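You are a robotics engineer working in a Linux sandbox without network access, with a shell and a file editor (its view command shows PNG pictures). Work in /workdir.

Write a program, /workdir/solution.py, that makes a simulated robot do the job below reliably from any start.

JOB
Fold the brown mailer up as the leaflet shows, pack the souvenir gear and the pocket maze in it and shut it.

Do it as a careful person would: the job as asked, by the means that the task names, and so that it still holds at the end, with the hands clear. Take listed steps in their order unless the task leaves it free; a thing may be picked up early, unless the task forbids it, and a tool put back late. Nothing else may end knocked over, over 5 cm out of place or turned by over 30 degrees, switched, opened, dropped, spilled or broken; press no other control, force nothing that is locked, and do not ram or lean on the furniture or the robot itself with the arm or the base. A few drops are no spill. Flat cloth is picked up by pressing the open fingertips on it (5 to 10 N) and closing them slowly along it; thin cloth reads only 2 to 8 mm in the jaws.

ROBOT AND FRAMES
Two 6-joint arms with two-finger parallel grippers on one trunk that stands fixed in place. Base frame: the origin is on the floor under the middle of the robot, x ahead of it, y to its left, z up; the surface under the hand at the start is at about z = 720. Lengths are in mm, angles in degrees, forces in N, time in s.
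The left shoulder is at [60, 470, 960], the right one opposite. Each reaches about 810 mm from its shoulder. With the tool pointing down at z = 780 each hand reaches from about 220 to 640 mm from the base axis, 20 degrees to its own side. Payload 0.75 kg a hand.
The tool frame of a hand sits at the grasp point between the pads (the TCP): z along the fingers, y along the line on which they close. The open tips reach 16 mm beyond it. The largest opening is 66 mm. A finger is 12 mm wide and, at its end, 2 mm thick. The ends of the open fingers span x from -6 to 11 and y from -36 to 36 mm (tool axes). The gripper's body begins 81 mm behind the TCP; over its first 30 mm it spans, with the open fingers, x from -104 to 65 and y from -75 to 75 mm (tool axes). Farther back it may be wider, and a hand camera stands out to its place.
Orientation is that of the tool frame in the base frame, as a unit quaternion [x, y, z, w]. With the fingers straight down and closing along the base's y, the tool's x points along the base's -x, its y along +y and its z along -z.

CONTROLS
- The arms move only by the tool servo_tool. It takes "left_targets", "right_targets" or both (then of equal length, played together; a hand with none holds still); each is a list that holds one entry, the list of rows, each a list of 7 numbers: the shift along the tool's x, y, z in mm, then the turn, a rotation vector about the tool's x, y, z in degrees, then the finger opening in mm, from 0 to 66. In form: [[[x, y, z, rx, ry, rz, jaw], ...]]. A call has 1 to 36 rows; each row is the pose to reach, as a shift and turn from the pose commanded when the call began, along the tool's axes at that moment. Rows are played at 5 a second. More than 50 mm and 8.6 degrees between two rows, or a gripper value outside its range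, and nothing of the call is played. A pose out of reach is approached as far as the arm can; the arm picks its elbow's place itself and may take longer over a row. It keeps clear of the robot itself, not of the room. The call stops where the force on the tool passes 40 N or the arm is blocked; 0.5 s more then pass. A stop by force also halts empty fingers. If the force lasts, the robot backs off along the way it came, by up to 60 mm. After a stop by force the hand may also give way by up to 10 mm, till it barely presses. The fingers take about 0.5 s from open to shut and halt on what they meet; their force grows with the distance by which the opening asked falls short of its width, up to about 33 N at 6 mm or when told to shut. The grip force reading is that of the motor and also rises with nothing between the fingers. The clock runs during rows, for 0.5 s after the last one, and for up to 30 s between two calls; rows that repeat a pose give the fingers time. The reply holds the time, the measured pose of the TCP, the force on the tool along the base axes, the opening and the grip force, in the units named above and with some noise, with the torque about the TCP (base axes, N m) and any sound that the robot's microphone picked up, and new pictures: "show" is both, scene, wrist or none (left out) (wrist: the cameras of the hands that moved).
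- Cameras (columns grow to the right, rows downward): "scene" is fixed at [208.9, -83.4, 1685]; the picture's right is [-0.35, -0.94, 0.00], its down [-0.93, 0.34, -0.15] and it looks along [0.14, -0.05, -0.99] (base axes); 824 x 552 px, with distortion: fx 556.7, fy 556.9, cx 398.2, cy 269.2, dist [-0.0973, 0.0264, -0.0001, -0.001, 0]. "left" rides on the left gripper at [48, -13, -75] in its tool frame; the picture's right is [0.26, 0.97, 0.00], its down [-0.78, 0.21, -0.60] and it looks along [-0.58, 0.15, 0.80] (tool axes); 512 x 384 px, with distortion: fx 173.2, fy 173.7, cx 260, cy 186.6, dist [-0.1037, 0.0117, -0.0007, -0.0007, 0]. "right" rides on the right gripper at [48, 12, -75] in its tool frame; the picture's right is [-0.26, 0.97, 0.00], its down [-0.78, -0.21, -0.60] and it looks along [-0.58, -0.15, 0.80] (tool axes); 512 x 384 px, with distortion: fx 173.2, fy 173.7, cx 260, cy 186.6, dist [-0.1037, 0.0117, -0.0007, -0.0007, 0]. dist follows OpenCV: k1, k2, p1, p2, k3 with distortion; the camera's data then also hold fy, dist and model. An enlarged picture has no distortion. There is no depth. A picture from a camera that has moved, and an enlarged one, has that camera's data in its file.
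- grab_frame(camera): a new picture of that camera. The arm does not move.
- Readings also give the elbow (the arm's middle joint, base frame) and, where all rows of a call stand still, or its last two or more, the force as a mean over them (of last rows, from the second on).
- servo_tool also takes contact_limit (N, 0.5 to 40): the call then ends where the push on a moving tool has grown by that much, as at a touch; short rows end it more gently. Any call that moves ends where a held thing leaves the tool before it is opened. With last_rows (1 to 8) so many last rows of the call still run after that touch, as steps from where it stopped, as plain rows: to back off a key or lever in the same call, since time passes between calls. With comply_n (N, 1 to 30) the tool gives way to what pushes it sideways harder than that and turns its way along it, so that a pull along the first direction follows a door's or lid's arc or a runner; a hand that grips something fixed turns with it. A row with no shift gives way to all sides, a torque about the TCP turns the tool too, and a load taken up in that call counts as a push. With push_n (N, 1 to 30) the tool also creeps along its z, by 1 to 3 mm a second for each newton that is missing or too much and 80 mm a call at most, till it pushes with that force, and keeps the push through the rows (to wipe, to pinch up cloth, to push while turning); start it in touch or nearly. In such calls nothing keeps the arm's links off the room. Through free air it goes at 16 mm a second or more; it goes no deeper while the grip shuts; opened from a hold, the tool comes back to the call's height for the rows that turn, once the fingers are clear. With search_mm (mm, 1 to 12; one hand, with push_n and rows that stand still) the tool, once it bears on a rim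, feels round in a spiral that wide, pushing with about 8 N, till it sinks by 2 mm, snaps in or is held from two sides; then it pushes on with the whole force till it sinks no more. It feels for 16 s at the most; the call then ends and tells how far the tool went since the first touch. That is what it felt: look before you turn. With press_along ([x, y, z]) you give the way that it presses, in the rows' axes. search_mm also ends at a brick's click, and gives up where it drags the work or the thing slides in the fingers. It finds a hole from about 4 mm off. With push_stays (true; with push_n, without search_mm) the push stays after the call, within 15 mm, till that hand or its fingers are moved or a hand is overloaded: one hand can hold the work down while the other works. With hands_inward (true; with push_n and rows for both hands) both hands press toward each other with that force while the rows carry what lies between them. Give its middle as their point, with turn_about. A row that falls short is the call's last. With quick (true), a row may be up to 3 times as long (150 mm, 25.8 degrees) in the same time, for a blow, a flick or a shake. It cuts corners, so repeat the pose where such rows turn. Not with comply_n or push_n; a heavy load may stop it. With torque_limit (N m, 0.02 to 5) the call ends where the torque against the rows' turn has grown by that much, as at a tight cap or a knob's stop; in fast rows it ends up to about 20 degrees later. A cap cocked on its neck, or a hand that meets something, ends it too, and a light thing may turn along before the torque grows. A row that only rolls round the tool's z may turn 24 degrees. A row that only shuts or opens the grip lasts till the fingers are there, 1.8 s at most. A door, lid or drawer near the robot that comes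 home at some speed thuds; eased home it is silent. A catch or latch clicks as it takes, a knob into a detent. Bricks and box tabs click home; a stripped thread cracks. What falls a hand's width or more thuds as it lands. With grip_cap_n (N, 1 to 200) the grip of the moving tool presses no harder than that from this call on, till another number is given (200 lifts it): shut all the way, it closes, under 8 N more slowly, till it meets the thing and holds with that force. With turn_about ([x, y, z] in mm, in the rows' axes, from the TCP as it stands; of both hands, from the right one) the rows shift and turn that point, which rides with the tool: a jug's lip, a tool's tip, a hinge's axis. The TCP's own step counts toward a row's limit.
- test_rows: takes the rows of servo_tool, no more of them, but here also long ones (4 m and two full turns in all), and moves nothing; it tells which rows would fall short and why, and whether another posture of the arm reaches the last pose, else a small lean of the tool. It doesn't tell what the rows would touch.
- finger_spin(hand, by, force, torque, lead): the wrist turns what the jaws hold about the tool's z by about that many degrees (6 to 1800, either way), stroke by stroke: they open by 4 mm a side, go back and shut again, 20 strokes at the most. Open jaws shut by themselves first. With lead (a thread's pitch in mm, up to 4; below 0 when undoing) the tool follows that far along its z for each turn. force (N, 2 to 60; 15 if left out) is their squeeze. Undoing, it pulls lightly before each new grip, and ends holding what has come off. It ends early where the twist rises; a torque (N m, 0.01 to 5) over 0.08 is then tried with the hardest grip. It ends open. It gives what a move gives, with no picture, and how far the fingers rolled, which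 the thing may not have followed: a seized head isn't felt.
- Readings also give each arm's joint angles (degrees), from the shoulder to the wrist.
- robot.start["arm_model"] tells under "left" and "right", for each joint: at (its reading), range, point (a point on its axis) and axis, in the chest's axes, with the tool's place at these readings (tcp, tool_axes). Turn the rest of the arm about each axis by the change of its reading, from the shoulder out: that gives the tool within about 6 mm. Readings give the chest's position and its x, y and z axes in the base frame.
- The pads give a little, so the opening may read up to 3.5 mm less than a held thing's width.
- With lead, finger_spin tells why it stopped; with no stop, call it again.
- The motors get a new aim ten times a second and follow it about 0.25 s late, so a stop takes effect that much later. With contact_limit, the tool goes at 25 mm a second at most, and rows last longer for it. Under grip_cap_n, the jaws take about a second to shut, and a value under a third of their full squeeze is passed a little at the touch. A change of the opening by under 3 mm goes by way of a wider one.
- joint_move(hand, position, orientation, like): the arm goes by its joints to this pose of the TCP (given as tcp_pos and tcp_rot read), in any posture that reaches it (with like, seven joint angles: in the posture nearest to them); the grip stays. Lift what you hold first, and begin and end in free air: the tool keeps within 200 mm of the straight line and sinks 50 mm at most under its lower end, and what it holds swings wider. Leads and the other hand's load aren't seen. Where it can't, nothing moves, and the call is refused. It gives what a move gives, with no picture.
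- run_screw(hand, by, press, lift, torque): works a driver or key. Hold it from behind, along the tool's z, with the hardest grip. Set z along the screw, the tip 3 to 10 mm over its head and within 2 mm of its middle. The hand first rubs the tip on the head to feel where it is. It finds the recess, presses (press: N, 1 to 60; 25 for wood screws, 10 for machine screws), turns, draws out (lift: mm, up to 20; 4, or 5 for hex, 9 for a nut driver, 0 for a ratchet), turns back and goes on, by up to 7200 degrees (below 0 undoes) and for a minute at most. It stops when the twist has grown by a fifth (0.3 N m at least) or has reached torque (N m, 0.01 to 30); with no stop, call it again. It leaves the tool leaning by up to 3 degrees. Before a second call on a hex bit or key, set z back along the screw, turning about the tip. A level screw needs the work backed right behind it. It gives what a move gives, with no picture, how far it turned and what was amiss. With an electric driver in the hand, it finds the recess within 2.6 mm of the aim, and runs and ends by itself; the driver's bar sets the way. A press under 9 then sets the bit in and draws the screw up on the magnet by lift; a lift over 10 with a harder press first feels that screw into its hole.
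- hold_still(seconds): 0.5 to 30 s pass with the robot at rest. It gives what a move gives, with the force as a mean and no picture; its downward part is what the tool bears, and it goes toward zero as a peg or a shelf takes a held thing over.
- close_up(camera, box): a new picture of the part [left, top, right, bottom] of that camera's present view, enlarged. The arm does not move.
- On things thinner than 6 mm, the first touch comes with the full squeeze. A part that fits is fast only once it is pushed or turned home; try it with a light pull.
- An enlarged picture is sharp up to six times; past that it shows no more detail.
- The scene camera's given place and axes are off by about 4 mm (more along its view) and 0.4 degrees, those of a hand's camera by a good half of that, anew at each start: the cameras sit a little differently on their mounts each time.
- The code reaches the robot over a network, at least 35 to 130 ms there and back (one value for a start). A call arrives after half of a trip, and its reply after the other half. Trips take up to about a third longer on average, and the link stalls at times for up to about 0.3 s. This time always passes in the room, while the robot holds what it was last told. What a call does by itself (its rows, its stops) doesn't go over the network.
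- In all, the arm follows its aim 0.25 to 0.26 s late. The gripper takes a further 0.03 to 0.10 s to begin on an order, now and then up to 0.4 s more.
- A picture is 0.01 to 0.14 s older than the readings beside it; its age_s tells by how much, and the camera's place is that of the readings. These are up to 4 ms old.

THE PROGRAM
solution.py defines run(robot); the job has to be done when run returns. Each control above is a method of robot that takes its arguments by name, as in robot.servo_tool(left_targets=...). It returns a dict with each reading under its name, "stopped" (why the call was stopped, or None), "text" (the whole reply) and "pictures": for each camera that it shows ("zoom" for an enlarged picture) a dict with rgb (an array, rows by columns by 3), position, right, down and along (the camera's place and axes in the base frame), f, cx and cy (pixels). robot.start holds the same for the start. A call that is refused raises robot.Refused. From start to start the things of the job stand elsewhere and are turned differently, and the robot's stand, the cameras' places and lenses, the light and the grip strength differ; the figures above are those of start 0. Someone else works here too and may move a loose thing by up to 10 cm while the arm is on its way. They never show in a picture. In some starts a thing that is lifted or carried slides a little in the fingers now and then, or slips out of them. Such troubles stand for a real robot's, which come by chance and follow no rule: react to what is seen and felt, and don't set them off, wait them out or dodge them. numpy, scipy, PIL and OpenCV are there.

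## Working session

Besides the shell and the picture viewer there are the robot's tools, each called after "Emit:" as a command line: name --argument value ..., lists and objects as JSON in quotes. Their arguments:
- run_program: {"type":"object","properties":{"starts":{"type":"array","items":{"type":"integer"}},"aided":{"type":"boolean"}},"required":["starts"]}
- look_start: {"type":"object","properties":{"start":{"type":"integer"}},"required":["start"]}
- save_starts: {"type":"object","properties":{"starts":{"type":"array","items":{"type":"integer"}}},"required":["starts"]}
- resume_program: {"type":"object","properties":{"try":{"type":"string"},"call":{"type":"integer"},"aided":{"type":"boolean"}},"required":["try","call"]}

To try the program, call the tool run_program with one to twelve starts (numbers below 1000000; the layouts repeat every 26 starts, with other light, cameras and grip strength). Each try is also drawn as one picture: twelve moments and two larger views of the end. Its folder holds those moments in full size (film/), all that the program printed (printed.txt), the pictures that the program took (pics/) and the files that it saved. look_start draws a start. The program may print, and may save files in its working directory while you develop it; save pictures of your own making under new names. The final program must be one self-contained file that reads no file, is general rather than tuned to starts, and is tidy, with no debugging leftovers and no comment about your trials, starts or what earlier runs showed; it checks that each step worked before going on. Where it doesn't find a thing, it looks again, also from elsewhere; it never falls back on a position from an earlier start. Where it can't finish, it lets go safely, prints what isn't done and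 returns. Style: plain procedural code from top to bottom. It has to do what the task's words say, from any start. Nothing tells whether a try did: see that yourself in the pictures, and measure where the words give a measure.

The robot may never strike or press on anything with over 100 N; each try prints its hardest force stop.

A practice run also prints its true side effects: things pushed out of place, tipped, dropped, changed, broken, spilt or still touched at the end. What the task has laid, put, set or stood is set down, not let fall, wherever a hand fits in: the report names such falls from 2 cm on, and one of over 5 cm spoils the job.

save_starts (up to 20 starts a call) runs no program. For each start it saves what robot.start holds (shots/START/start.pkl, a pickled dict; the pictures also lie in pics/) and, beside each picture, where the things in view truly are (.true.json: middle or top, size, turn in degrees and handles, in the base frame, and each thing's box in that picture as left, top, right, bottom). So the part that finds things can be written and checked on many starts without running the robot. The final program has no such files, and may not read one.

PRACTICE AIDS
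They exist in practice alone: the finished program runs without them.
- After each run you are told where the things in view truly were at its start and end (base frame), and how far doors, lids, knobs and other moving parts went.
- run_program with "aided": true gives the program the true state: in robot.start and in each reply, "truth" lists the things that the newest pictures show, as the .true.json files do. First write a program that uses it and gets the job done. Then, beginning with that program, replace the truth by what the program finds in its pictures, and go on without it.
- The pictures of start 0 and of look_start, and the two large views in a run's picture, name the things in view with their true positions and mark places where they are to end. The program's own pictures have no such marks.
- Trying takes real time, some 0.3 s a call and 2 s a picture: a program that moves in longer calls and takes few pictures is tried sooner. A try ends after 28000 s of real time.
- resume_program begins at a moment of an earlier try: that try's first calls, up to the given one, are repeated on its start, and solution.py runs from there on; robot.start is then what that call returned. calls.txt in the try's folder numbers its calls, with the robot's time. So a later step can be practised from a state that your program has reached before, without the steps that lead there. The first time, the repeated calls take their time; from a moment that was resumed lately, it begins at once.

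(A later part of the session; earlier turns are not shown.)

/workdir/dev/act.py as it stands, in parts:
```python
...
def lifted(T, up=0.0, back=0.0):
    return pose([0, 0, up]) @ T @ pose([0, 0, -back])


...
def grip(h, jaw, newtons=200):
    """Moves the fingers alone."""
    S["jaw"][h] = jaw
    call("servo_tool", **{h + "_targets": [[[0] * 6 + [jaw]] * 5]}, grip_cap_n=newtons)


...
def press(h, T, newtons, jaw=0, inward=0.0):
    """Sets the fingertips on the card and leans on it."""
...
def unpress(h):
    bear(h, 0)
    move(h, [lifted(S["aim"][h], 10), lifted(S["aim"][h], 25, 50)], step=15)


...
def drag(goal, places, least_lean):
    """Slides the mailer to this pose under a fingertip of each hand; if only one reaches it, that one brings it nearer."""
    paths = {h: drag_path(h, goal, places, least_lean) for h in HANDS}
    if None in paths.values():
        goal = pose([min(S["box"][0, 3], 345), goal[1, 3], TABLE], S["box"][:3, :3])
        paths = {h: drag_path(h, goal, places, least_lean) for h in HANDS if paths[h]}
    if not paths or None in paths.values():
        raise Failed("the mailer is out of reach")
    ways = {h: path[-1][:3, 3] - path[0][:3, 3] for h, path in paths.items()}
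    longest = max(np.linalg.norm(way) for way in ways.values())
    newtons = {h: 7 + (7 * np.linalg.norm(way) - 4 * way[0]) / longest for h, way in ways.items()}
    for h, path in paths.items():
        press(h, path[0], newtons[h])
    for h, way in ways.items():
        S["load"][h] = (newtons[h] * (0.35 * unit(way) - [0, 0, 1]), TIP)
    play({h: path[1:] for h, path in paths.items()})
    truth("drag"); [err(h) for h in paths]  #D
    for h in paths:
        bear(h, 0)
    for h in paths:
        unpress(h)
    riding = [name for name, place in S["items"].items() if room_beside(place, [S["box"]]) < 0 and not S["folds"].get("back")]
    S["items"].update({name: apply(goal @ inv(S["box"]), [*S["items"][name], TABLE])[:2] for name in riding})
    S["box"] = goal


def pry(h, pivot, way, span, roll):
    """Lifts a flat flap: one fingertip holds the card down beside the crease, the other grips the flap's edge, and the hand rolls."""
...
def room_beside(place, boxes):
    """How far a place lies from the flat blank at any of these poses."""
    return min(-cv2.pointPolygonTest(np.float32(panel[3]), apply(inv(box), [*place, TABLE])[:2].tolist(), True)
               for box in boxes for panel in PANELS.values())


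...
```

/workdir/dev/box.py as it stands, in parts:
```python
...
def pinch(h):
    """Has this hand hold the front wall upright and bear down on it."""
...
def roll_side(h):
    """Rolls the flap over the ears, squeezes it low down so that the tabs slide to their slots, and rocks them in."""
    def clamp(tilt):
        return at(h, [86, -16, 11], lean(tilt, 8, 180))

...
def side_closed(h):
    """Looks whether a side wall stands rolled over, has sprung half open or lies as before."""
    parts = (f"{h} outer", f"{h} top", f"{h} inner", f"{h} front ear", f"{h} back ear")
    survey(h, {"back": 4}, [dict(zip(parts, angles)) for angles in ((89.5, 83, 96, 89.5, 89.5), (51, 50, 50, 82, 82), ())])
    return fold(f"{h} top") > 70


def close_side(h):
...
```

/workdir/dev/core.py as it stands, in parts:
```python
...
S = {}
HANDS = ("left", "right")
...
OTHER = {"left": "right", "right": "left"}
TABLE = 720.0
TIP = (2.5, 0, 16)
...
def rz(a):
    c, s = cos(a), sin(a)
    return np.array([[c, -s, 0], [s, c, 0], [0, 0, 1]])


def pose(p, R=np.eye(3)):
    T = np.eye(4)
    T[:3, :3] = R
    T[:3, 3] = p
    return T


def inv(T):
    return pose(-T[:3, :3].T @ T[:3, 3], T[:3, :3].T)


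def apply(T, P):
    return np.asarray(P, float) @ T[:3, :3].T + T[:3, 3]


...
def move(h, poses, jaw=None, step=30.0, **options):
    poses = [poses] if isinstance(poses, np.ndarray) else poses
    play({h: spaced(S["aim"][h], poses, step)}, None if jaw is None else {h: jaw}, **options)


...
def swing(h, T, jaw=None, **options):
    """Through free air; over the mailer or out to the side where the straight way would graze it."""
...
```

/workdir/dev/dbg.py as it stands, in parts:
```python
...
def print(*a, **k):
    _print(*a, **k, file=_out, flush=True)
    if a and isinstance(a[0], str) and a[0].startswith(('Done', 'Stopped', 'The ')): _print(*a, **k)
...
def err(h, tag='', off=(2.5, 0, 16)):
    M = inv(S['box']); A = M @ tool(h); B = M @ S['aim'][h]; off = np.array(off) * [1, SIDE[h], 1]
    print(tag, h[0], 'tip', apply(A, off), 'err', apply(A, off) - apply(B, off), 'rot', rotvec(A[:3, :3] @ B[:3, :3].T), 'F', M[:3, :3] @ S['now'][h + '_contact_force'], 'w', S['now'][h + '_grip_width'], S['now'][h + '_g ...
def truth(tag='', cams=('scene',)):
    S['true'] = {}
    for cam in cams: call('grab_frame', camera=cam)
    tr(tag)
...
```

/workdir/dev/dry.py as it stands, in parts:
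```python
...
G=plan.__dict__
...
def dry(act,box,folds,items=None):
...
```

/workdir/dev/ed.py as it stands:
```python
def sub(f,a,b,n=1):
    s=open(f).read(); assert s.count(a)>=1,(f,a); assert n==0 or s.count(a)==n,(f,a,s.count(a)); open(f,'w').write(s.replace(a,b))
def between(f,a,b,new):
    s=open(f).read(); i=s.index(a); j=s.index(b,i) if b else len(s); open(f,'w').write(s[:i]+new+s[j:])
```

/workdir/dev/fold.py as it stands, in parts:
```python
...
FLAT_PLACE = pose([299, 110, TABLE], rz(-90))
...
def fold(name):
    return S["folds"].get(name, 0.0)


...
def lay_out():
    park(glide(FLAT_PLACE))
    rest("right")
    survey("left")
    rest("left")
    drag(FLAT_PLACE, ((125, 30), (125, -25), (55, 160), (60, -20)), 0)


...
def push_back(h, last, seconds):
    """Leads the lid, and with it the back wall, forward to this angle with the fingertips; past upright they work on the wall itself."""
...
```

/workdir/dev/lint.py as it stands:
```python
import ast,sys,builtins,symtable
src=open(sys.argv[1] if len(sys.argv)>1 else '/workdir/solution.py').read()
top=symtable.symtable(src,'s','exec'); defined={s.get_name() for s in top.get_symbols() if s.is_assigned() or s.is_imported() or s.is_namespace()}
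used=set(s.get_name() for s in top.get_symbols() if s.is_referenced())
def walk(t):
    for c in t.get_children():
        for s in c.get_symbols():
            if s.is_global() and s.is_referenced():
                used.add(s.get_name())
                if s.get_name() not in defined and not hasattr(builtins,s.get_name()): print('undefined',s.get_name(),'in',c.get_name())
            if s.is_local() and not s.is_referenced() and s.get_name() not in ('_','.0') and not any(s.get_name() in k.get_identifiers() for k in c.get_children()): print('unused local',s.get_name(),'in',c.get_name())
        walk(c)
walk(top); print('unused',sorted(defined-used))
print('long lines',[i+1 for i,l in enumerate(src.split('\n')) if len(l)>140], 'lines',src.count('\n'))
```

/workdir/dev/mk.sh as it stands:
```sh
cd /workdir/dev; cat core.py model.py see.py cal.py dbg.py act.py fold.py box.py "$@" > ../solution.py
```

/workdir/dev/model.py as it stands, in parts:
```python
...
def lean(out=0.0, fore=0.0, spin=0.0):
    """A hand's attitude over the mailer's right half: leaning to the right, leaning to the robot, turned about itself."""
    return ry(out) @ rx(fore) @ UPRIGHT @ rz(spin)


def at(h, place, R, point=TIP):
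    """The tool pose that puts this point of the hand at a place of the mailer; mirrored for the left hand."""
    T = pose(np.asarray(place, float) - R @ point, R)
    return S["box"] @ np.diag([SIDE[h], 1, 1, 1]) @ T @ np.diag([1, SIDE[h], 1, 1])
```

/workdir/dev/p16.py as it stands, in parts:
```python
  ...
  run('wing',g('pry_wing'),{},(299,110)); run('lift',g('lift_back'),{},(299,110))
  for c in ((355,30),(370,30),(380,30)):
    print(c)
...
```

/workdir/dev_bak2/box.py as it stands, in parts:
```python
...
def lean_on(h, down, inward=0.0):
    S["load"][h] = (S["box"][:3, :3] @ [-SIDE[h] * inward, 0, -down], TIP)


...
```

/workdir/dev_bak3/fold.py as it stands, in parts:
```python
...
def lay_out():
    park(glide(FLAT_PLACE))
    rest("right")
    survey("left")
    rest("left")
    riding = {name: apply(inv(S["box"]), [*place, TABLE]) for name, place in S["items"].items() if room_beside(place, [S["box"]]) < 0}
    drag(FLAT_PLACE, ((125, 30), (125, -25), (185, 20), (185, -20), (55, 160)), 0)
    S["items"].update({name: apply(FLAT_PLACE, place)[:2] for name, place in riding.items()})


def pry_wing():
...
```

```bash
cd /workdir/dev; python - <<'E'
from ed import *
between('act.py','    riding = [name','    S["box"] = goal\n\n\ndef pry','')
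sub('fold.py','''    drag(FLAT_PLACE, ((125, 30), (125, -25), (55, 160), (60, -20)), 0)
''','''    riding = {name: apply(inv(S["box"]), [*place, TABLE]) for name, place in S["items"].items()
              if room_beside(place, [S["box"]]) < 0}
    drag(FLAT_PLACE, ((125, 30), (125, -25), (55, 160), (60, -20)), 0)
    S["items"].update({name: apply(S["box"], place)[:2] for name, place in riding.items()})
''')
sub('p16.py','((355,30),(370,30),(380,30))','((362,30),(385,40),(385,20))')
E
python p16.py 2>&1 | cut -c1-150; cat > p19.py <<'E'
from p16 import *
import json,glob
G['press']=lambda h,T,n,**k: (S['load'].__setitem__(h,(np.array([0,0,-n]),TIP)), S['aim'].__setitem__(h,T), PR.append((h[0],apply(inv(S['box']),apply(T,TIP))[:2].round(),round(np.degrees(np.arccos(-T[2,2]))),round(n))))
for d in sorted(glob.glob('/workdir/shots/*'),key=lambda d:int(d.split('/')[-1]))[:26]:
    t=json.load(open(glob.glob(d+'/pics/*scene.true.json')[0])); t=t if isinstance(t,list) else t['things']; t={x['name']:x for x in t}
    if 'brown mailer' not in t: print(d,'no'); continue
    m=t['brown mailer']; box=pose([*m['centre'][:2],720],rz(m['yaw'])); PR=[]
    S['offset']={h:np.zeros(6) for h in HANDS}
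    r=dry(lambda:G['drag'](G['FLAT_PLACE'],((125, 30), (125, -25), (55, 160), (60, -20)),0),box,{},{'a':np.array([522.,-68]),'b':np.array([490.,-130])})
    print(d[15:],m['centre'][:2],m['yaw'],PR,{h:w[0] for h,w in r.items()})
E
python p19.py | sed 's/array//g; s/np.float64//g'
```

```text
wing         l:128@1 | l:123@1   reach l:6.0q2+@47
lift         l:33@79 r:20@37 | l:16@79 r:9@37   reach l:21.0q2+@42 r:19.0q5-@30
(362, 30)
side left    l:105@3 | l:102@3   reach l:19.0q2+@44
side right   r:110@4 | r:106@4   reach r:11.0q2+@46
pry front    l:18@25 | l:7@25   reach l:15.0q2+@53
front        l:11@39 r:101@4 | l:0@40 r:94@5   reach l:22.0q2+@83 r:21.0q2+@16
back         l:119@20 r:86@5 | l:111@86 r:78@7   reach l:11.0q2+@45 r:28.0q2+@17
ears left    l:46@30 r:86@5 | l:28@39 r:78@7   reach l:24.0q5-@128 r:28.0q2+@17
ears right   l:85@5 r:45@30 | l:78@6 r:27@40   reach l:31.0q2+@16 r:18.0q5-@131
raise left   l:83@33 r:29@24 | l:78@34 r:14@24   reach l:30.0q2+@45 r:20.0q5-@22
raise right  l:29@26 r:81@37 | l:15@26 r:74@37   reach l:13.0q5-@24 r:28.0q2+@53
close left   l:20@140 r:29@24 | l:12@141 r:14@24   reach l:15.0q6-@104 r:20.0q5-@22
close right  l:29@26 r:20@142 | l:15@26 r:10@143   reach l:13.0q5-@24 r:17.0q2+@61
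(385, 40)
side left    l:112@3 | l:108@3   reach l:18.0q2+@45
side right   r:119@4 | r:115@4   reach r:6.0q2+@47
pry front    l:41@25 | l:30@25   reach l:13.0q2+@53
front        l:34@37 r:110@4 | l:23@40 r:102@4   reach l:21.0q2+@82 r:19.0q2+@15
back         l:122@19 r:93@4 | l:120@19 r:88@5   reach l:8.0q2+@45 r:26.0q2+@15
ears left    l:62@27 r:93@4 | l:50@28 r:88@5   reach l:24.0q2+@96 r:26.0q2+@15
ears right   l:92@4 r:60@27 | l:88@5 r:48@30   reach l:29.0q2+@16 r:18.0q5-@127
raise left   l:93@33 r:52@24 | l:88@33 r:37@24   reach l:28.0q2+@49 r:23.0q5-@22
raise right  l:52@26 r:90@36 | l:39@26 r:84@36   reach l:14.0q5-@24 r:27.0q2+@48
close left   l:41@138 r:52@24 | l:33@143 r:37@24   reach l:13.0q6-@106 r:23.0q5-@22
close right  l:52@26 r:41@139 | l:39@26 r:31@144   reach l:14.0q5-@24 r:13.0q2+@52
(385, 20)
side left    l:113@3 | l:109@3   reach l:16.0q2+@44
side right   r:120@3 | r:115@3   reach r:10.0q2+@46
pry front    l:41@27 | l:29@27   reach l:10.0q2+@55
front        l:34@36 r:106@3 | l:23@39 r:101@4   reach l:18.0q2+@81 r:20.0q2+@15
back         l:122@19 r:93@4 | l:120@19 r:87@5   reach l:7.0q2+@44 r:27.0q2+@16
ears left    l:61@27 r:93@4 | l:49@28 r:87@5   reach l:23.0q2+@96 r:27.0q2+@16
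ears right   l:92@4 r:60@27 | l:87@5 r:49@30   reach l:29.0q2+@15 r:19.0q5-@130
raise left   l:91@33 r:52@24 | l:87@34 r:37@24   reach l:28.0q2+@45 r:20.0q5-@22
raise right  l:52@26 r:91@35 | l:38@26 r:83@36   reach l:16.0q5-@24 r:27.0q2+@51
close left   l:41@139 r:52@24 | l:32@144 r:37@24   reach l:17.0q2+@60 r:20.0q5-@22
close right  l:52@26 r:41@139 | l:38@26 r:31@144   reach l:16.0q5-@24 r:14.0q2+@62
0 [318.0, -67.0] -59.0 [('l', ([-125.,   30.]), 0, 13), ('r', ([125.,  30.]), 0, 15)] {'left': (26.0), 'right': (16.0)}
1 [388.0, 223.0] -64.0 [('l', ([-125.,   30.]), 0, 15)] {'left': (25.0)}
2 [335.0, 81.0] -109.0 [('l', ([-125.,   30.]), 0, 17), ('r', ([125.,  30.]), 0, 9)] {'left': (29.0), 'right': (16.0)}
3 [299.0, 157.0] -68.0 [('l', ([-125.,   30.]), 0, 11), ('r', ([125., -25.]), 10, 17)] {'left': (21.0), 'right': (16.0)}
4 [325.0, -11.0] -58.0 [('l', ([-125.,   30.]), 0, 13), ('r', ([125.,  30.]), 0, 16)] {'left': (29.0), 'right': (16.0)}
5 [289.0, 23.0] -113.0 [('l', ([-125.,   30.]), 0, 15), ('r', ([125.,  30.]), 0, 11)] {'left': (28.0), 'right': (16.0)}
6 [307.0, -39.0] -83.0 [('l', ([-125.,   30.]), 0, 14), ('r', ([125.,  30.]), 0, 15)] {'left': (27.0), 'right': (16.0)}
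7 [388.0, 144.0] -90.0 [('l', ([-125.,   30.]), 0, 18), ('r', ([125., -25.]), 15, 18)] {'left': (29.0), 'right': (16.0)}
8 [320.0, 51.0] -80.0 [('l', ([-125.,   30.]), 0, 13), ('r', ([125.,  30.]), 0, 17)] {'left': (29.0), 'right': (16.0)}
9 [362.0, 40.0] -124.0 [('l', ([-125.,   30.]), 0, 17), ('r', ([125.,  30.]), 0, 9)] {'left': (19.0), 'right': (16.0)}
10 [402.0, 178.0] -55.0 [('l', ([-125.,   30.]), 0, 17)] {'left': (27.0)}
11 [365.0, 141.0] -97.0 [('l', ([-125.,   30.]), 0, 18), ('r', ([125., -25.]), 5, 14)] {'left': (29.0), 'right': (14.0)}
12 [352.0, -6.0] -56.0 [('l', ([-125.,   30.]), 0, 12), ('r', ([125., -25.]), 0, 17)] {'left': (29.0), 'right': (20.0)}
13 [369.0, 113.0] -69.0 [('l', ([-125.,   30.]), 0, 9), ('r', ([125., -25.]), 10, 18)] {'left': (29.0), 'right': (16.0)}
14 [366.0, 133.0] -96.0 [('l', ([-125.,   30.]), 0, 18), ('r', ([125., -25.]), 5, 15)] {'left': (29.0), 'right': (15.0)}
15 [349.0, 135.0] -60.0 [('l', ([-125.,   30.]), 0, 8), ('r', ([125., -25.]), 20, 18)] {'left': (26.0), 'right': (16.0)}
16 [320.0, 151.0] -67.0 [('l', ([-125.,   30.]), 0, 10), ('r', ([125., -25.]), 15, 17)] {'left': (23.0), 'right': (17.0)}
17 [264.0, 71.0] -110.0 [('l', ([-125.,   30.]), 0, 12), ('r', ([125.,  30.]), 0, 10)] {'left': (29.0), 'right': (16.0)}
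18 [353.0, 89.0] -81.0 [('l', ([-125.,   30.]), 0, 12), ('r', ([125., -25.]), 0, 18)] {'left': (29.0), 'right': (18.0)}
19 [348.0, 142.0] -77.0 [('l', ([-125.,   30.]), 0, 11), ('r', ([125., -25.]), 10, 18)] {'left': (28.0), 'right': (16.0)}
20 [305.0, 98.0] -91.0 [('l', ([-125.,   30.]), 0, 16), ('r', ([125.,  30.]), 0, 14)] {'left': (29.0), 'right': (16.0)}
21 [323.0, 22.0] -90.0 [('l', ([-125.,   30.]), 0, 15), ('r', ([125.,  30.]), 0, 15)] {'left': (29.0), 'right': (16.0)}
22 [360.0, 27.0] -127.0 [('l', ([-125.,  -25.]), 0, 17), ('r', ([125.,  30.]), 0, 10)] {'left': (24.0), 'right': (16.0)}
23 [297.0, -27.0] -95.0 [('l', ([-125.,   30.]), 0, 14), ('r', ([125.,  30.]), 0, 14)] {'left': (26.0), 'right': (16.0)}
24 [385.0, 130.0] -87.0 [('l', ([-125.,   30.]), 0, 16), ('r', ([125., -25.]), 10, 18)] {'left': (29.0), 'right': (15.0)}
25 [336.0, 153.0] -106.0 [('l', ([-125.,   30.]), 0, 18), ('r', ([125., -25.]), 5, 12)] {'left': (29.0), 'right': (15.0)}
```

```bash
cd /workdir/dev; python - <<'E'
from ed import *
between('box.py','def roll_side(h):','    swing(h, lifted(straddling','''def roll_side(h):
    """Rolls the flap over the ears and leads its end down into the box."""
''')
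between('box.py','''    lean_on(h, 0)
    move(h, clamp(0))''','def side_closed','''    lean_on(h, 0)


def clamping(h, tilt):
    return at(h, [86, -16, 11], lean(tilt, 8, 180))


def seat_tabs(h):
    """Squeezes the rolled wall low down so that the tabs slide to their slots, and rocks them in."""
    move(h, clamping(h, 0))
    grip(h, 0, 7)
    grip(h, 0, 16)
    truth("squeezed", (h,)); err(h)  #D
    lean_on(h, 6)
    move(h, [clamping(h, tilt) for tilt in (6, -7, 6, -7)], rest=1)
    truth("rocked", (h,)); err(h)  #D
    lean_on(h, 0)
    move(h, clamping(h, -2))
    grip(h, 44)
    move(h, [lifted(clamping(h, 10), 10), lifted(clamping(h, 18), 85)])


''')
between('box.py','def close_side(h):','# ---------------------------------------------------------------- packing','''def close_side(h):
    pinch(OTHER[h])
    if side_closed(h):
        swing(h, lifted(clamping(h, 18), 85), jaw=44)
        move(h, lifted(clamping(h, 10), 10), step=15)
    else:
        if fold(f"{OTHER[h]} top") < 70:
            push_back(h, 92, 3)
        S["clicks"] = 0
        roll_side(h)
    seat_tabs(h)
    if side_closed(h):
        press(h, at(h, [84, -25, 63], lean(15, 8, 225)), 22)
        truth("pressed", (h,))  #D
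        unpress(h)


''')
E
sh mk.sh main.py; python lint.py | grep -v "unused local" | head
```

```text
unused ['distance_map', 'edge_samples', 'os', 'restore', 'run']
long lines [586, 646, 793, 800, 812, 819, 823, 826, 1426] lines 1797
```

Emit:
run_program --starts '[1,6,16,10,9,15,7,25,0,12]' --aided true

```text
start 1: the program ran to its end; ended at 1326 s after 653 calls; force stops 0; side effects: none; picture: runs/070_start1/film.png
truly, at the start (base frame, mm): brown mailer middle [388.0, 223.0, 721.0], turned -64.0 degrees; souvenir gear middle [458.0, -71.0, 728.0], turned -57.0 degrees; brown mailer inside top [391.0, 224.0, 723.0], turned -64.0 degrees; pocket maze middle [569.0, 41.0, 728.0], turned 149.0 degrees; brown mailer back wall middle [462.0, 258.0, 721.0], turned to -0.0 degrees (shut 90.0, open 0.0); brown mailer left back ear middle [414.0, 355.0, 721.0], turned to 0.0 degrees (shut 90.0, open 0.0); brown mailer left lid wing middle [492.0, 382.0, 721.0], turned to 0.0 degrees (shut 90.0, open 0.0); brown mailer lid middle [534.0, 293.0, 721.0], turned to -0.0 degrees (shut 90.0, open 0.0); brown mailer left outer wall middle [337.0, 329.0, 721.0], turned to -0.0 degrees (shut 90.0, open 0.0); brown mailer tuck flap middle [603.0, 326.0, 721.0], turned to -0.0 degrees (shut 90.0, open 0.0); brown mailer left wall top middle [322.0, 359.0, 721.0], turned to 0.0 degrees (shut 90.0, open 0.0); brown mailer right lid wing middle [577.0, 204.0, 721.0], turned to 0.0 degrees (shut 90.0, open 0.0); brown mailer right back ear middle [507.0, 160.0, 721.0], turned to 0.0 degrees (shut 90.0, open 0.0); brown mailer left inner wall middle [308.0, 388.0, 721.0], turned to 0.0 degrees (shut 90.0, open 0.0); brown mailer left front ear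 middle [268.0, 285.0, 721.0], turned to -0.0 degrees (shut 90.0, open 0.0); brown mailer front wall middle [314.0, 187.0, 721.0], turned to 0.0 degrees (shut 90.0, open 0.0)
truly, at the end (base frame, mm): brown mailer left wall top middle [322.0, 128.0, 781.0], turned to 82.0 degrees (shut 90.0, open 0.0); brown mailer left outer wall middle [321.0, 131.0, 751.0], turned to 89.6 degrees (shut 90.0, open 0.0); brown mailer left inner wall middle [322.0, 124.0, 752.0], turned to 97.3 degrees (shut 90.0, open 0.0); brown mailer left lid wing middle [324.0, 118.0, 757.0], turned to 94.9 degrees (shut 90.0, open 0.0); brown mailer lid middle [333.0, 43.0, 778.0], turned to 91.3 degrees (shut 90.0, open 0.0); brown mailer right wall top middle [344.0, -41.0, 781.0], turned to 83.9 degrees (shut 90.0, open 0.0); brown mailer right outer wall middle [344.0, -44.0, 751.0], turned to 89.6 degrees (shut 90.0, open 0.0); brown mailer back wall middle [384.0, 50.0, 751.0], turned to 91.3 degrees (shut 90.0, open 0.0); brown mailer right inner wall middle [343.0, -37.0, 752.0], turned to 95.4 degrees (shut 90.0, open 0.0); brown mailer right lid wing middle [343.0, -32.0, 757.0], turned to 93.1 degrees (shut 90.0, open 0.0); brown mailer tuck flap middle [283.0, 37.0, 750.0], turned to 88.3 degrees (shut 90.0, open 0.0); brown mailer front wall middle [280.0, 36.0, 751.0], turned to 89.1 degrees (shut 90.0, open 0.0); purple plug middle [450.0, 618.0, 728.0], turned -90.0 degrees; purple lead middle [343.0, 655.0, 723.0]
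truly, parts that move: brown mailer back wall turns from 90 (shut) to 0 (open) degrees: -0 at the start, -0.2 to 143.4 on the way, 91.3 at the end; brown mailer left back ear turns from 90 (shut) to 0 (open) degrees: 0 at the start, -17.6 to 137.2 on the way, 89.5 at the end; brown mailer left lid wing turns from 90 (shut) to 0 (open) degrees: 0 at the start, 0 to 161.4 on the way, 94.9 at the end; brown mailer lid turns from 90 (shut) to 0 (open) degrees: -0 at the start, -3.2 to 91.3 on the way, 91.3 at the end; brown mailer left outer wall turns from 90 (shut) to 0 (open) degrees: -0 at the start, -0.2 to 90.5 on the way, 89.6 at the end; brown mailer tuck flap turns from 90 (shut) to 0 (open) degrees: -0 at the start, -0.1 to 121.9 on the way, 88.3 at the end; brown mailer left wall top turns from 90 (shut) to 0 (open) degrees: 0 at the start, -0.7 to 92.5 on the way, 82 at the end; brown mailer right lid wing turns from 90 (shut) to 0 (open) degrees: 0 at the start, -1.8 to 158.1 on the way, 93.1 at the end
Done.

start 6: the program ran to its end; ended at 1242 s after 619 calls; force stops 0; side effects: none; picture: runs/070_start6/film.png
truly, at the start (base frame, mm): brown mailer middle [307.0, -39.0, 721.0], turned -83.0 degrees; souvenir gear middle [231.0, -217.0, 728.0], turned 16.0 degrees; brown mailer inside top [311.0, -39.0, 723.0], turned -83.0 degrees; pocket maze middle [491.0, -206.0, 728.0], turned 146.0 degrees; brown mailer left lid wing middle [456.0, 80.0, 721.0], turned to 0.0 degrees (shut 90.0, open 0.0); brown mailer left back ear middle [373.0, 78.0, 721.0], turned to 0.0 degrees (shut 90.0, open 0.0); brown mailer back wall middle [388.0, -29.0, 721.0], turned to -0.0 degrees (shut 90.0, open 0.0); brown mailer lid middle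 [468.0, -18.0, 721.0], turned to -0.0 degrees (shut 90.0, open 0.0); brown mailer left outer wall middle [292.0, 78.0, 721.0], turned to -0.0 degrees (shut 90.0, open 0.0); brown mailer left wall top middle [287.0, 110.0, 721.0], turned to 0.0 degrees (shut 90.0, open 0.0); brown mailer tuck flap middle [544.0, -8.0, 721.0], turned to -0.0 degrees (shut 90.0, open 0.0); brown mailer left inner wall middle [283.0, 142.0, 721.0], turned to 0.0 degrees (shut 90.0, open 0.0); brown mailer right lid wing middle [481.0, -116.0, 721.0], turned to 0.0 degrees (shut 90.0, open 0.0); brown mailer right back ear middle [401.0, -136.0, 721.0], turned to 0.0 degrees (shut 90.0, open 0.0); mailer leaflet middle [690.0, 35.0, 853.0], turned -83.0 degrees; brown mailer left front ear middle [213.0, 57.0, 721.0], turned to -0.0 degrees (shut 90.0, open 0.0)
truly, at the end (base frame, mm): brown mailer middle [335.0, 43.0, 721.0], turned -85.0 degrees; brown mailer left wall top middle [328.0, 128.0, 781.0], turned to 83.1 degrees (shut 90.0, open 0.0); brown mailer left outer wall middle [327.0, 131.0, 751.0], turned to 89.6 degrees (shut 90.0, open 0.0); brown mailer left lid wing middle [327.0, 118.0, 762.0], turned to 94.6 degrees (shut 90.0, open 0.0); brown mailer left inner wall middle [328.0, 124.0, 752.0], turned to 96.2 degrees (shut 90.0, open 0.0); purple plug middle [350.0, 468.0, 728.0], turned -90.0 degrees; purple lead middle [243.0, 505.0, 723.0]; brown mailer lid middle [336.0, 43.0, 784.0], turned to 84.9 degrees (shut 90.0, open 0.0); brown mailer right wall top middle [343.0, -42.0, 781.0], turned to 81.5 degrees (shut 90.0, open 0.0); brown mailer right outer wall middle [343.0, -45.0, 751.0], turned to 89.6 degrees (shut 90.0, open 0.0); purple plug middle [350.0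, 542.0, 728.0], turned -90.0 degrees; brown mailer tuck flap middle [286.0, 39.0, 761.0], turned to 94.4 degrees (shut 90.0, open 0.0); brown mailer right lid wing middle [341.0, -33.0, 762.0], turned to 93.1 degrees (shut 90.0, open 0.0); brown mailer back wall middle [387.0, 48.0, 751.0], turned to 91.3 degrees (shut 90.0, open 0.0); brown mailer front wall middle [283.0, 38.0, 751.0], turned to 89.4 degrees (shut 90.0, open 0.0); blue plug middle [350.0, 603.0, 728.0], turned -90.0 degrees
truly, parts that move: brown mailer left lid wing turns from 90 (shut) to 0 (open) degrees: 0 at the start, 0 to 161 on the way, 94.6 at the end; brown mailer left back ear turns from 90 (shut) to 0 (open) degrees: 0 at the start, -15.9 to 139.2 on the way, 89.5 at the end; brown mailer back wall turns from 90 (shut) to 0 (open) degrees: -0 at the start, -0.1 to 142.8 on the way, 91.3 at the end; brown mailer lid turns from 90 (shut) to 0 (open) degrees: -0 at the start, -2.9 to 84.9 on the way, 84.9 at the end; brown mailer left outer wall turns from 90 (shut) to 0 (open) degrees: -0 at the start, -0.2 to 90.5 on the way, 89.6 at the end; brown mailer left wall top turns from 90 (shut) to 0 (open) degrees: 0 at the start, 0 to 91.8 on the way, 83.1 at the end; brown mailer tuck flap turns from 90 (shut) to 0 (open) degrees: -0 at the start, -0.3 to 121.2 on the way, 94.4 at the end; brown mailer left inner wall turns from 90 (shut) to 0 (open) degrees: 0 at the start, -0.1 to 106.9 on the way, 96.2 at the end
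Done.

start 16: the program ran to its end; ended at 1228 s after 622 calls; force stops 0; side effects: none; picture: runs/070_start16/film.png
truly, at the start (base frame, mm): brown mailer middle [320.0, 151.0, 721.0], turned -67.0 degrees; souvenir gear middle [257.0, -81.0, 728.0], turned 141.0 degrees; brown mailer inside top [323.0, 153.0, 723.0], turned -67.0 degrees; pocket maze middle [543.0, -23.0, 728.0], turned -137.0 degrees; brown mailer right inner wall middle [393.0, -17.0, 721.0], turned to 0.0 degrees (shut 90.0, open 0.0); brown mailer right wall top middle [380.0, 13.0, 721.0], turned to 0.0 degrees (shut 90.0, open 0.0); brown mailer right front ear middle [289.0, 20.0, 721.0], turned to -0.0 degrees (shut 90.0, open 0.0); brown mailer right outer wall middle [367.0, 43.0, 721.0], turned to -0.0 degrees (shut 90.0, open 0.0); brown mailer right back ear middle [437.0, 84.0, 721.0], turned to 0.0 degrees (shut 90.0, open 0.0); brown mailer left back ear middle [351.0, 282.0, 721.0], turned to 0.0 degrees (shut 90.0, open 0.0); brown mailer back wall middle [395.0, 184.0, 721.0], turned to -0.0 degrees (shut 90.0, open 0.0); brown mailer left outer wall middle [273.0, 259.0, 721.0], turned to -0.0 degrees (shut 90.0, open 0.0); brown mailer front wall middle [245.0, 118.0, 721.0], turned to 0.0 degrees (shut 90.0, open 0.0); brown mailer left wall top middle [260.0, 289.0, 721.0], turned to 0.0 degrees (shut 90.0, open 0.0); brown mailer left lid wing middle [430.0, 306.0, 721.0], turned to 0.0 degrees (shut 90.0, open 0.0); brown mailer lid middle [469.0, 216.0, 721.0], turned to -0.0 degrees (shut 90.0, open 0.0)
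truly, at the end (base frame, mm): brown mailer middle [340.0, 37.0, 721.0], turned -86.0 degrees; brown mailer left wall top middle [334.0, 122.0, 781.0], turned to 82.9 degrees (shut 90.0, open 0.0); brown mailer left outer wall middle [334.0, 125.0, 751.0], turned to 89.6 degrees (shut 90.0, open 0.0); brown mailer left inner wall middle [335.0, 118.0, 752.0], turned to 96.3 degrees (shut 90.0, open 0.0); brown mailer left lid wing middle [336.0, 112.0, 757.0], turned to 93.9 degrees (shut 90.0, open 0.0); brown mailer right wall top middle [347.0, -48.0, 781.0], turned to 81.8 degrees (shut 90.0, open 0.0); brown mailer lid middle [341.0, 37.0, 778.0], turned to 91.2 degrees (shut 90.0, open 0.0); brown mailer right outer wall middle [347.0, -52.0, 751.0], turned to 89.6 degrees (shut 90.0, open 0.0); brown mailer right inner wall middle [346.0, -44.0, 752.0], turned to 97.4 degrees (shut 90.0, open 0.0); brown mailer tuck flap middle [291.0, 33.0, 750.0], turned to 88.3 degrees (shut 90.0, open 0.0); brown mailer front wall middle [288.0, 33.0, 751.0], turned to 89.0 degrees (shut 90.0, open 0.0); brown mailer back wall middle [392.0, 40.0, 751.0], turned to 91.3 degrees (shut 90.0, open 0.0)
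truly, parts that move: brown mailer right inner wall turns from 90 (shut) to 0 (open) degrees: 0 at the start, -0.1 to 108.2 on the way, 97.4 at the end; brown mailer right wall top turns from 90 (shut) to 0 (open) degrees: 0 at the start, 0 to 84.6 on the way, 81.8 at the end; brown mailer right front ear turns from 90 (shut) to 0 (open) degrees: -0 at the start, -12.5 to 142.4 on the way, 89.5 at the end; brown mailer right outer wall turns from 90 (shut) to 0 (open) degrees: -0 at the start, -0.2 to 90.5 on the way, 89.6 at the end; brown mailer right back ear turns from 90 (shut) to 0 (open) degrees: 0 at the start, -19.5 to 136.5 on the way, 90 at the end; brown mailer left back ear turns from 90 (shut) to 0 (open) degrees: 0 at the start, -17 to 138.9 on the way, 89.5 at the end; brown mailer back wall turns from 90 (shut) to 0 (open) degrees: -0 at the start, -0.1 to 143.3 on the way, 91.3 at the end; brown mailer left outer wall turns from 90 (shut) to 0 (open) degrees: -0 at the start, -0.2 to 90.5 on the way, 89.6 at the end
Done.

start 10: the program ran to its end; ended at 1048 s after 551 calls; force stops 0; side effects: none; picture: runs/070_start10/film.png
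truly, at the start (base frame, mm): brown mailer middle [402.0, 178.0, 722.0], turned -55.0 degrees; souvenir gear middle [487.0, -99.0, 728.0], turned -43.0 degrees; brown mailer inside top [406.0, 180.0, 723.0], turned -55.0 degrees; pocket maze middle [591.0, -236.0, 728.0], turned 134.0 degrees; brown mailer front wall middle [336.0, 131.0, 722.0], turned to -0.0 degrees (shut 90.0, open 0.0); brown mailer back wall middle [469.0, 226.0, 722.0], turned to -0.0 degrees (shut 90.0, open 0.0); brown mailer left outer wall middle [334.0, 274.0, 722.0], turned to -0.0 degrees (shut 90.0, open 0.0); brown mailer left front ear middle [274.0, 219.0, 722.0], turned to -0.0 degrees (shut 90.0, open 0.0); brown mailer right outer wall middle [471.0, 82.0, 722.0], turned to -0.0 degrees (shut 90.0, open 0.0); brown mailer right front ear middle [399.0, 43.0, 722.0], turned to -0.0 degrees (shut 90.0, open 0.0); brown mailer left back ear middle [405.0, 313.0, 722.0], turned to -0.0 degrees (shut 90.0, open 0.0); brown mailer left wall top middle [315.0, 301.0, 722.0], turned to -0.0 degrees (shut 90.0, open 0.0); brown mailer right back ear middle [531.0, 137.0, 722.0], turned to -0.0 degrees (shut 90.0, open 0.0); brown mailer right wall top middle [490.0, 55.0, 722.0], turned to -0.0 degrees (shut 90.0, open 0.0); brown mailer right inner wall middle [509.0, 29.0, 722.0], turned to -0.0 degrees (shut 90.0, open 0.0); brown mailer left inner wall middle [296.0, 327.0, 722.0], turned to -0.0 degrees (shut 90.0, open 0.0)
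truly, at the end (base frame, mm): brown mailer middle [353.0, 20.0, 721.0], turned -100.0 degrees; souvenir gear middle [511.0, -71.0, 728.0], turned -43.0 degrees; brown mailer inside top [357.0, 19.0, 723.0], turned -100.0 degrees; pocket maze middle [479.0, -137.0, 728.0], turned -180.0 degrees; brown mailer left inner wall middle [382.0, 179.0, 781.0], turned to 11.8 degrees (shut 90.0, open 0.0); brown mailer right inner wall middle [322.0, -152.0, 760.0], turned to 14.8 degrees (shut 90.0, open 0.0); brown mailer left wall top middle [378.0, 157.0, 758.0], turned to -1.2 degrees (shut 90.0, open 0.0); brown mailer right wall top middle [327.0, -125.0, 742.0], turned to 0.7 degrees (shut 90.0, open 0.0); brown mailer right lid wing middle [417.0, -92.0, 828.0], turned to 0.0 degrees (shut 90.0, open 0.0); brown mailer left front ear middle [335.0, 113.0, 752.0], turned to 80.2 degrees (shut 90.0, open 0.0); brown mailer left lid wing middle [447.0, 102.0, 829.0], turned to 14.6 degrees (shut 90.0, open 0.0); brown mailer left outer wall middle [373.0, 130.0, 739.0], turned to 35.8 degrees (shut 90.0, open 0.0); brown mailer left back ear middle [407.0, 101.0, 755.0], turned to 78.3 degrees (shut 90.0, open 0.0); brown mailer right outer wall middle [332.0, -95.0, 731.0], turned to 19.3 degrees (shut 90.0, open 0.0); brown mailer right back ear middle [375.0, -75.0, 755.0], turned to 78.4 degrees (shut 90.0, open 0.0); brown mailer right front ear middle [302.0, -66.0, 752.0], turned to 68.9 degrees (shut 90.0, open 0.0)
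truly, parts that move: brown mailer front wall turns from 90 (shut) to 0 (open) degrees: -0 at the start, -0 to 140.3 on the way, 82.3 at the end; brown mailer back wall turns from 90 (shut) to 0 (open) degrees: -0 at the start, -0.1 to 143 on the way, 73.8 at the end; brown mailer left outer wall turns from 90 (shut) to 0 (open) degrees: -0 at the start, -0.2 to 86.2 on the way, 35.8 at the end; brown mailer left front ear turns from 90 (shut) to 0 (open) degrees: -0 at the start, -11.3 to 137.9 on the way, 80.2 at the end; brown mailer right outer wall turns from 90 (shut) to 0 (open) degrees: -0 at the start, -0.2 to 89.7 on the way, 19.3 at the end; brown mailer right front ear turns from 90 (shut) to 0 (open) degrees: -0 at the start, -11.3 to 147.8 on the way, 68.9 at the end; brown mailer left back ear turns from 90 (shut) to 0 (open) degrees: -0 at the start, -16.1 to 135.7 on the way, 78.3 at the end; brown mailer left wall top turns from 90 (shut) to 0 (open) degrees: -0 at the start, -1.2 to 8.5 on the way, -1.2 at the end
The step broke off: the right hand found no hold
The step broke off: the right hand found no hold
The step broke off: the right hand found no hold
Stopped: the right wall's tabs are not in their slots. Not done: fold the mailer; pack the gear and the maze; shut the mailer

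start 9: the program ran to its end; ended at 1248 s after 601 calls; force stops 0; side effects: none; picture: runs/070_start9/film.png
truly, at the start (base frame, mm): brown mailer middle [362.0, 40.0, 721.0], turned -124.0 degrees; souvenir gear middle [364.0, -175.0, 728.0], turned -82.0 degrees; brown mailer inside top [365.0, 38.0, 723.0], turned -124.0 degrees; pocket maze middle [524.0, -168.0, 730.0], turned 47.0 degrees; brown mailer right lid wing middle [441.0, -133.0, 721.0], turned to 0.0 degrees (shut 90.0, open 0.0); brown mailer right back ear middle [368.0, -95.0, 721.0], turned to 0.0 degrees (shut 90.0, open 0.0); brown mailer right wall top middle [277.0, -85.0, 722.0], turned to -0.0 degrees (shut 90.0, open 0.0); brown mailer right inner wall middle [259.0, -111.0, 722.0], turned to -0.0 degrees (shut 90.0, open 0.0); brown mailer right outer wall middle [296.0, -58.0, 722.0], turned to 0.0 degrees (shut 90.0, open 0.0); brown mailer lid middle [496.0, -52.0, 721.0], turned to -0.0 degrees (shut 90.0, open 0.0); brown mailer back wall middle [430.0, -6.0, 722.0], turned to 0.0 degrees (shut 90.0, open 0.0); brown mailer tuck flap middle [560.0, -95.0, 721.0], turned to -0.0 degrees (shut 90.0, open 0.0); brown mailer front wall middle [295.0, 86.0, 721.0], turned to 0.0 degrees (shut 90.0, open 0.0); brown mailer left front ear middle [356.0, 174.0, 721.0], turned to -0.0 degrees (shut 90.0, open 0.0); brown mailer right front ear middle [235.0, -4.0, 721.0], turned to 0.0 degrees (shut 90.0, open 0.0); brown mailer left outer wall middle [429.0, 137.0, 722.0], turned to -0.0 degrees (shut 90.0, open 0.0)
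truly, at the end (base frame, mm): brown mailer left wall top middle [335.0, 123.0, 781.0], turned to 82.2 degrees (shut 90.0, open 0.0); brown mailer left outer wall middle [334.0, 126.0, 751.0], turned to 89.6 degrees (shut 90.0, open 0.0); brown mailer left inner wall middle [335.0, 119.0, 752.0], turned to 97.0 degrees (shut 90.0, open 0.0); brown mailer left lid wing middle [336.0, 114.0, 757.0], turned to 93.8 degrees (shut 90.0, open 0.0); brown mailer right wall top middle [343.0, -47.0, 781.0], turned to 81.3 degrees (shut 90.0, open 0.0); purple plug middle [400.0, 518.0, 728.0], turned -90.0 degrees; brown mailer lid middle [339.0, 38.0, 778.0], turned to 91.2 degrees (shut 90.0, open 0.0); brown mailer right outer wall middle [344.0, -50.0, 751.0], turned to 89.6 degrees (shut 90.0, open 0.0); brown mailer right inner wall middle [343.0, -43.0, 753.0], turned to 97.9 degrees (shut 90.0, open 0.0); brown mailer right lid wing middle [344.0, -38.0, 757.0], turned to 93.2 degrees (shut 90.0, open 0.0); brown mailer tuck flap middle [289.0, 35.0, 750.0], turned to 88.3 degrees (shut 90.0, open 0.0); brown mailer front wall middle [286.0, 35.0, 751.0], turned to 89.0 degrees (shut 90.0, open 0.0); purple lead middle [293.0, 555.0, 723.0]; brown mailer back wall middle [391.0, 41.0, 751.0], turned to 91.3 degrees (shut 90.0, open 0.0); purple plug middle [400.0, 592.0, 728.0], turned -90.0 degrees
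truly, parts that move: brown mailer right lid wing turns from 90 (shut) to 0 (open) degrees: 0 at the start, -0.3 to 159.3 on the way, 93.2 at the end; brown mailer right back ear turns from 90 (shut) to 0 (open) degrees: 0 at the start, -17.9 to 137.7 on the way, 89.5 at the end; brown mailer right wall top turns from 90 (shut) to 0 (open) degrees: -0 at the start, -0 to 83.3 on the way, 81.3 at the end; brown mailer right inner wall turns from 90 (shut) to 0 (open) degrees: -0 at the start, -0 to 109.6 on the way, 97.9 at the end; brown mailer right outer wall turns from 90 (shut) to 0 (open) degrees: 0 at the start, -0.2 to 90.5 on the way, 89.6 at the end; brown mailer lid turns from 90 (shut) to 0 (open) degrees: -0 at the start, -3.4 to 91.3 on the way, 91.2 at the end; brown mailer back wall turns from 90 (shut) to 0 (open) degrees: 0 at the start, -0.2 to 142.6 on the way, 91.3 at the end; brown mailer tuck flap turns from 90 (shut) to 0 (open) degrees: -0 at the start, -0 to 121.6 on the way, 88.3 at the end
Done.

start 15: the program ran to its end; ended at 1264 s after 622 calls; force stops 0; side effects: none; picture: runs/070_start15/film.png
truly, at the start (base frame, mm): brown mailer middle [349.0, 135.0, 721.0], turned -60.0 degrees; souvenir gear middle [346.0, -194.0, 728.0], turned 86.0 degrees; brown mailer inside top [352.0, 137.0, 723.0], turned -60.0 degrees; pocket maze middle [560.0, -167.0, 728.0], turned 8.0 degrees; brown mailer front wall middle [278.0, 94.0, 721.0], turned to 0.0 degrees (shut 90.0, open 0.0); brown mailer left outer wall middle [290.0, 237.0, 721.0], turned to -0.0 degrees (shut 90.0, open 0.0); brown mailer left front ear middle [225.0, 188.0, 721.0], turned to -0.0 degrees (shut 90.0, open 0.0); brown mailer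 back wall middle [420.0, 176.0, 721.0], turned to -0.0 degrees (shut 90.0, open 0.0); brown mailer left wall top middle [274.0, 266.0, 721.0], turned to 0.0 degrees (shut 90.0, open 0.0); brown mailer left back ear middle [365.0, 268.0, 721.0], turned to 0.0 degrees (shut 90.0, open 0.0); brown mailer left inner wall middle [258.0, 294.0, 721.0], turned to 0.0 degrees (shut 90.0, open 0.0); brown mailer right outer wall middle [408.0, 32.0, 721.0], turned to -0.0 degrees (shut 90.0, open 0.0); brown mailer right front ear middle [333.0, 1.0, 721.0], turned to -0.0 degrees (shut 90.0, open 0.0); brown mailer right back ear middle [472.0, 81.0, 721.0], turned to 0.0 degrees (shut 90.0, open 0.0); brown mailer right inner wall middle [440.0, -24.0, 721.0], turned to 0.0 degrees (shut 90.0, open 0.0); brown mailer lid middle [490.0, 216.0, 721.0], turned to -0.0 degrees (shut 90.0, open 0.0)
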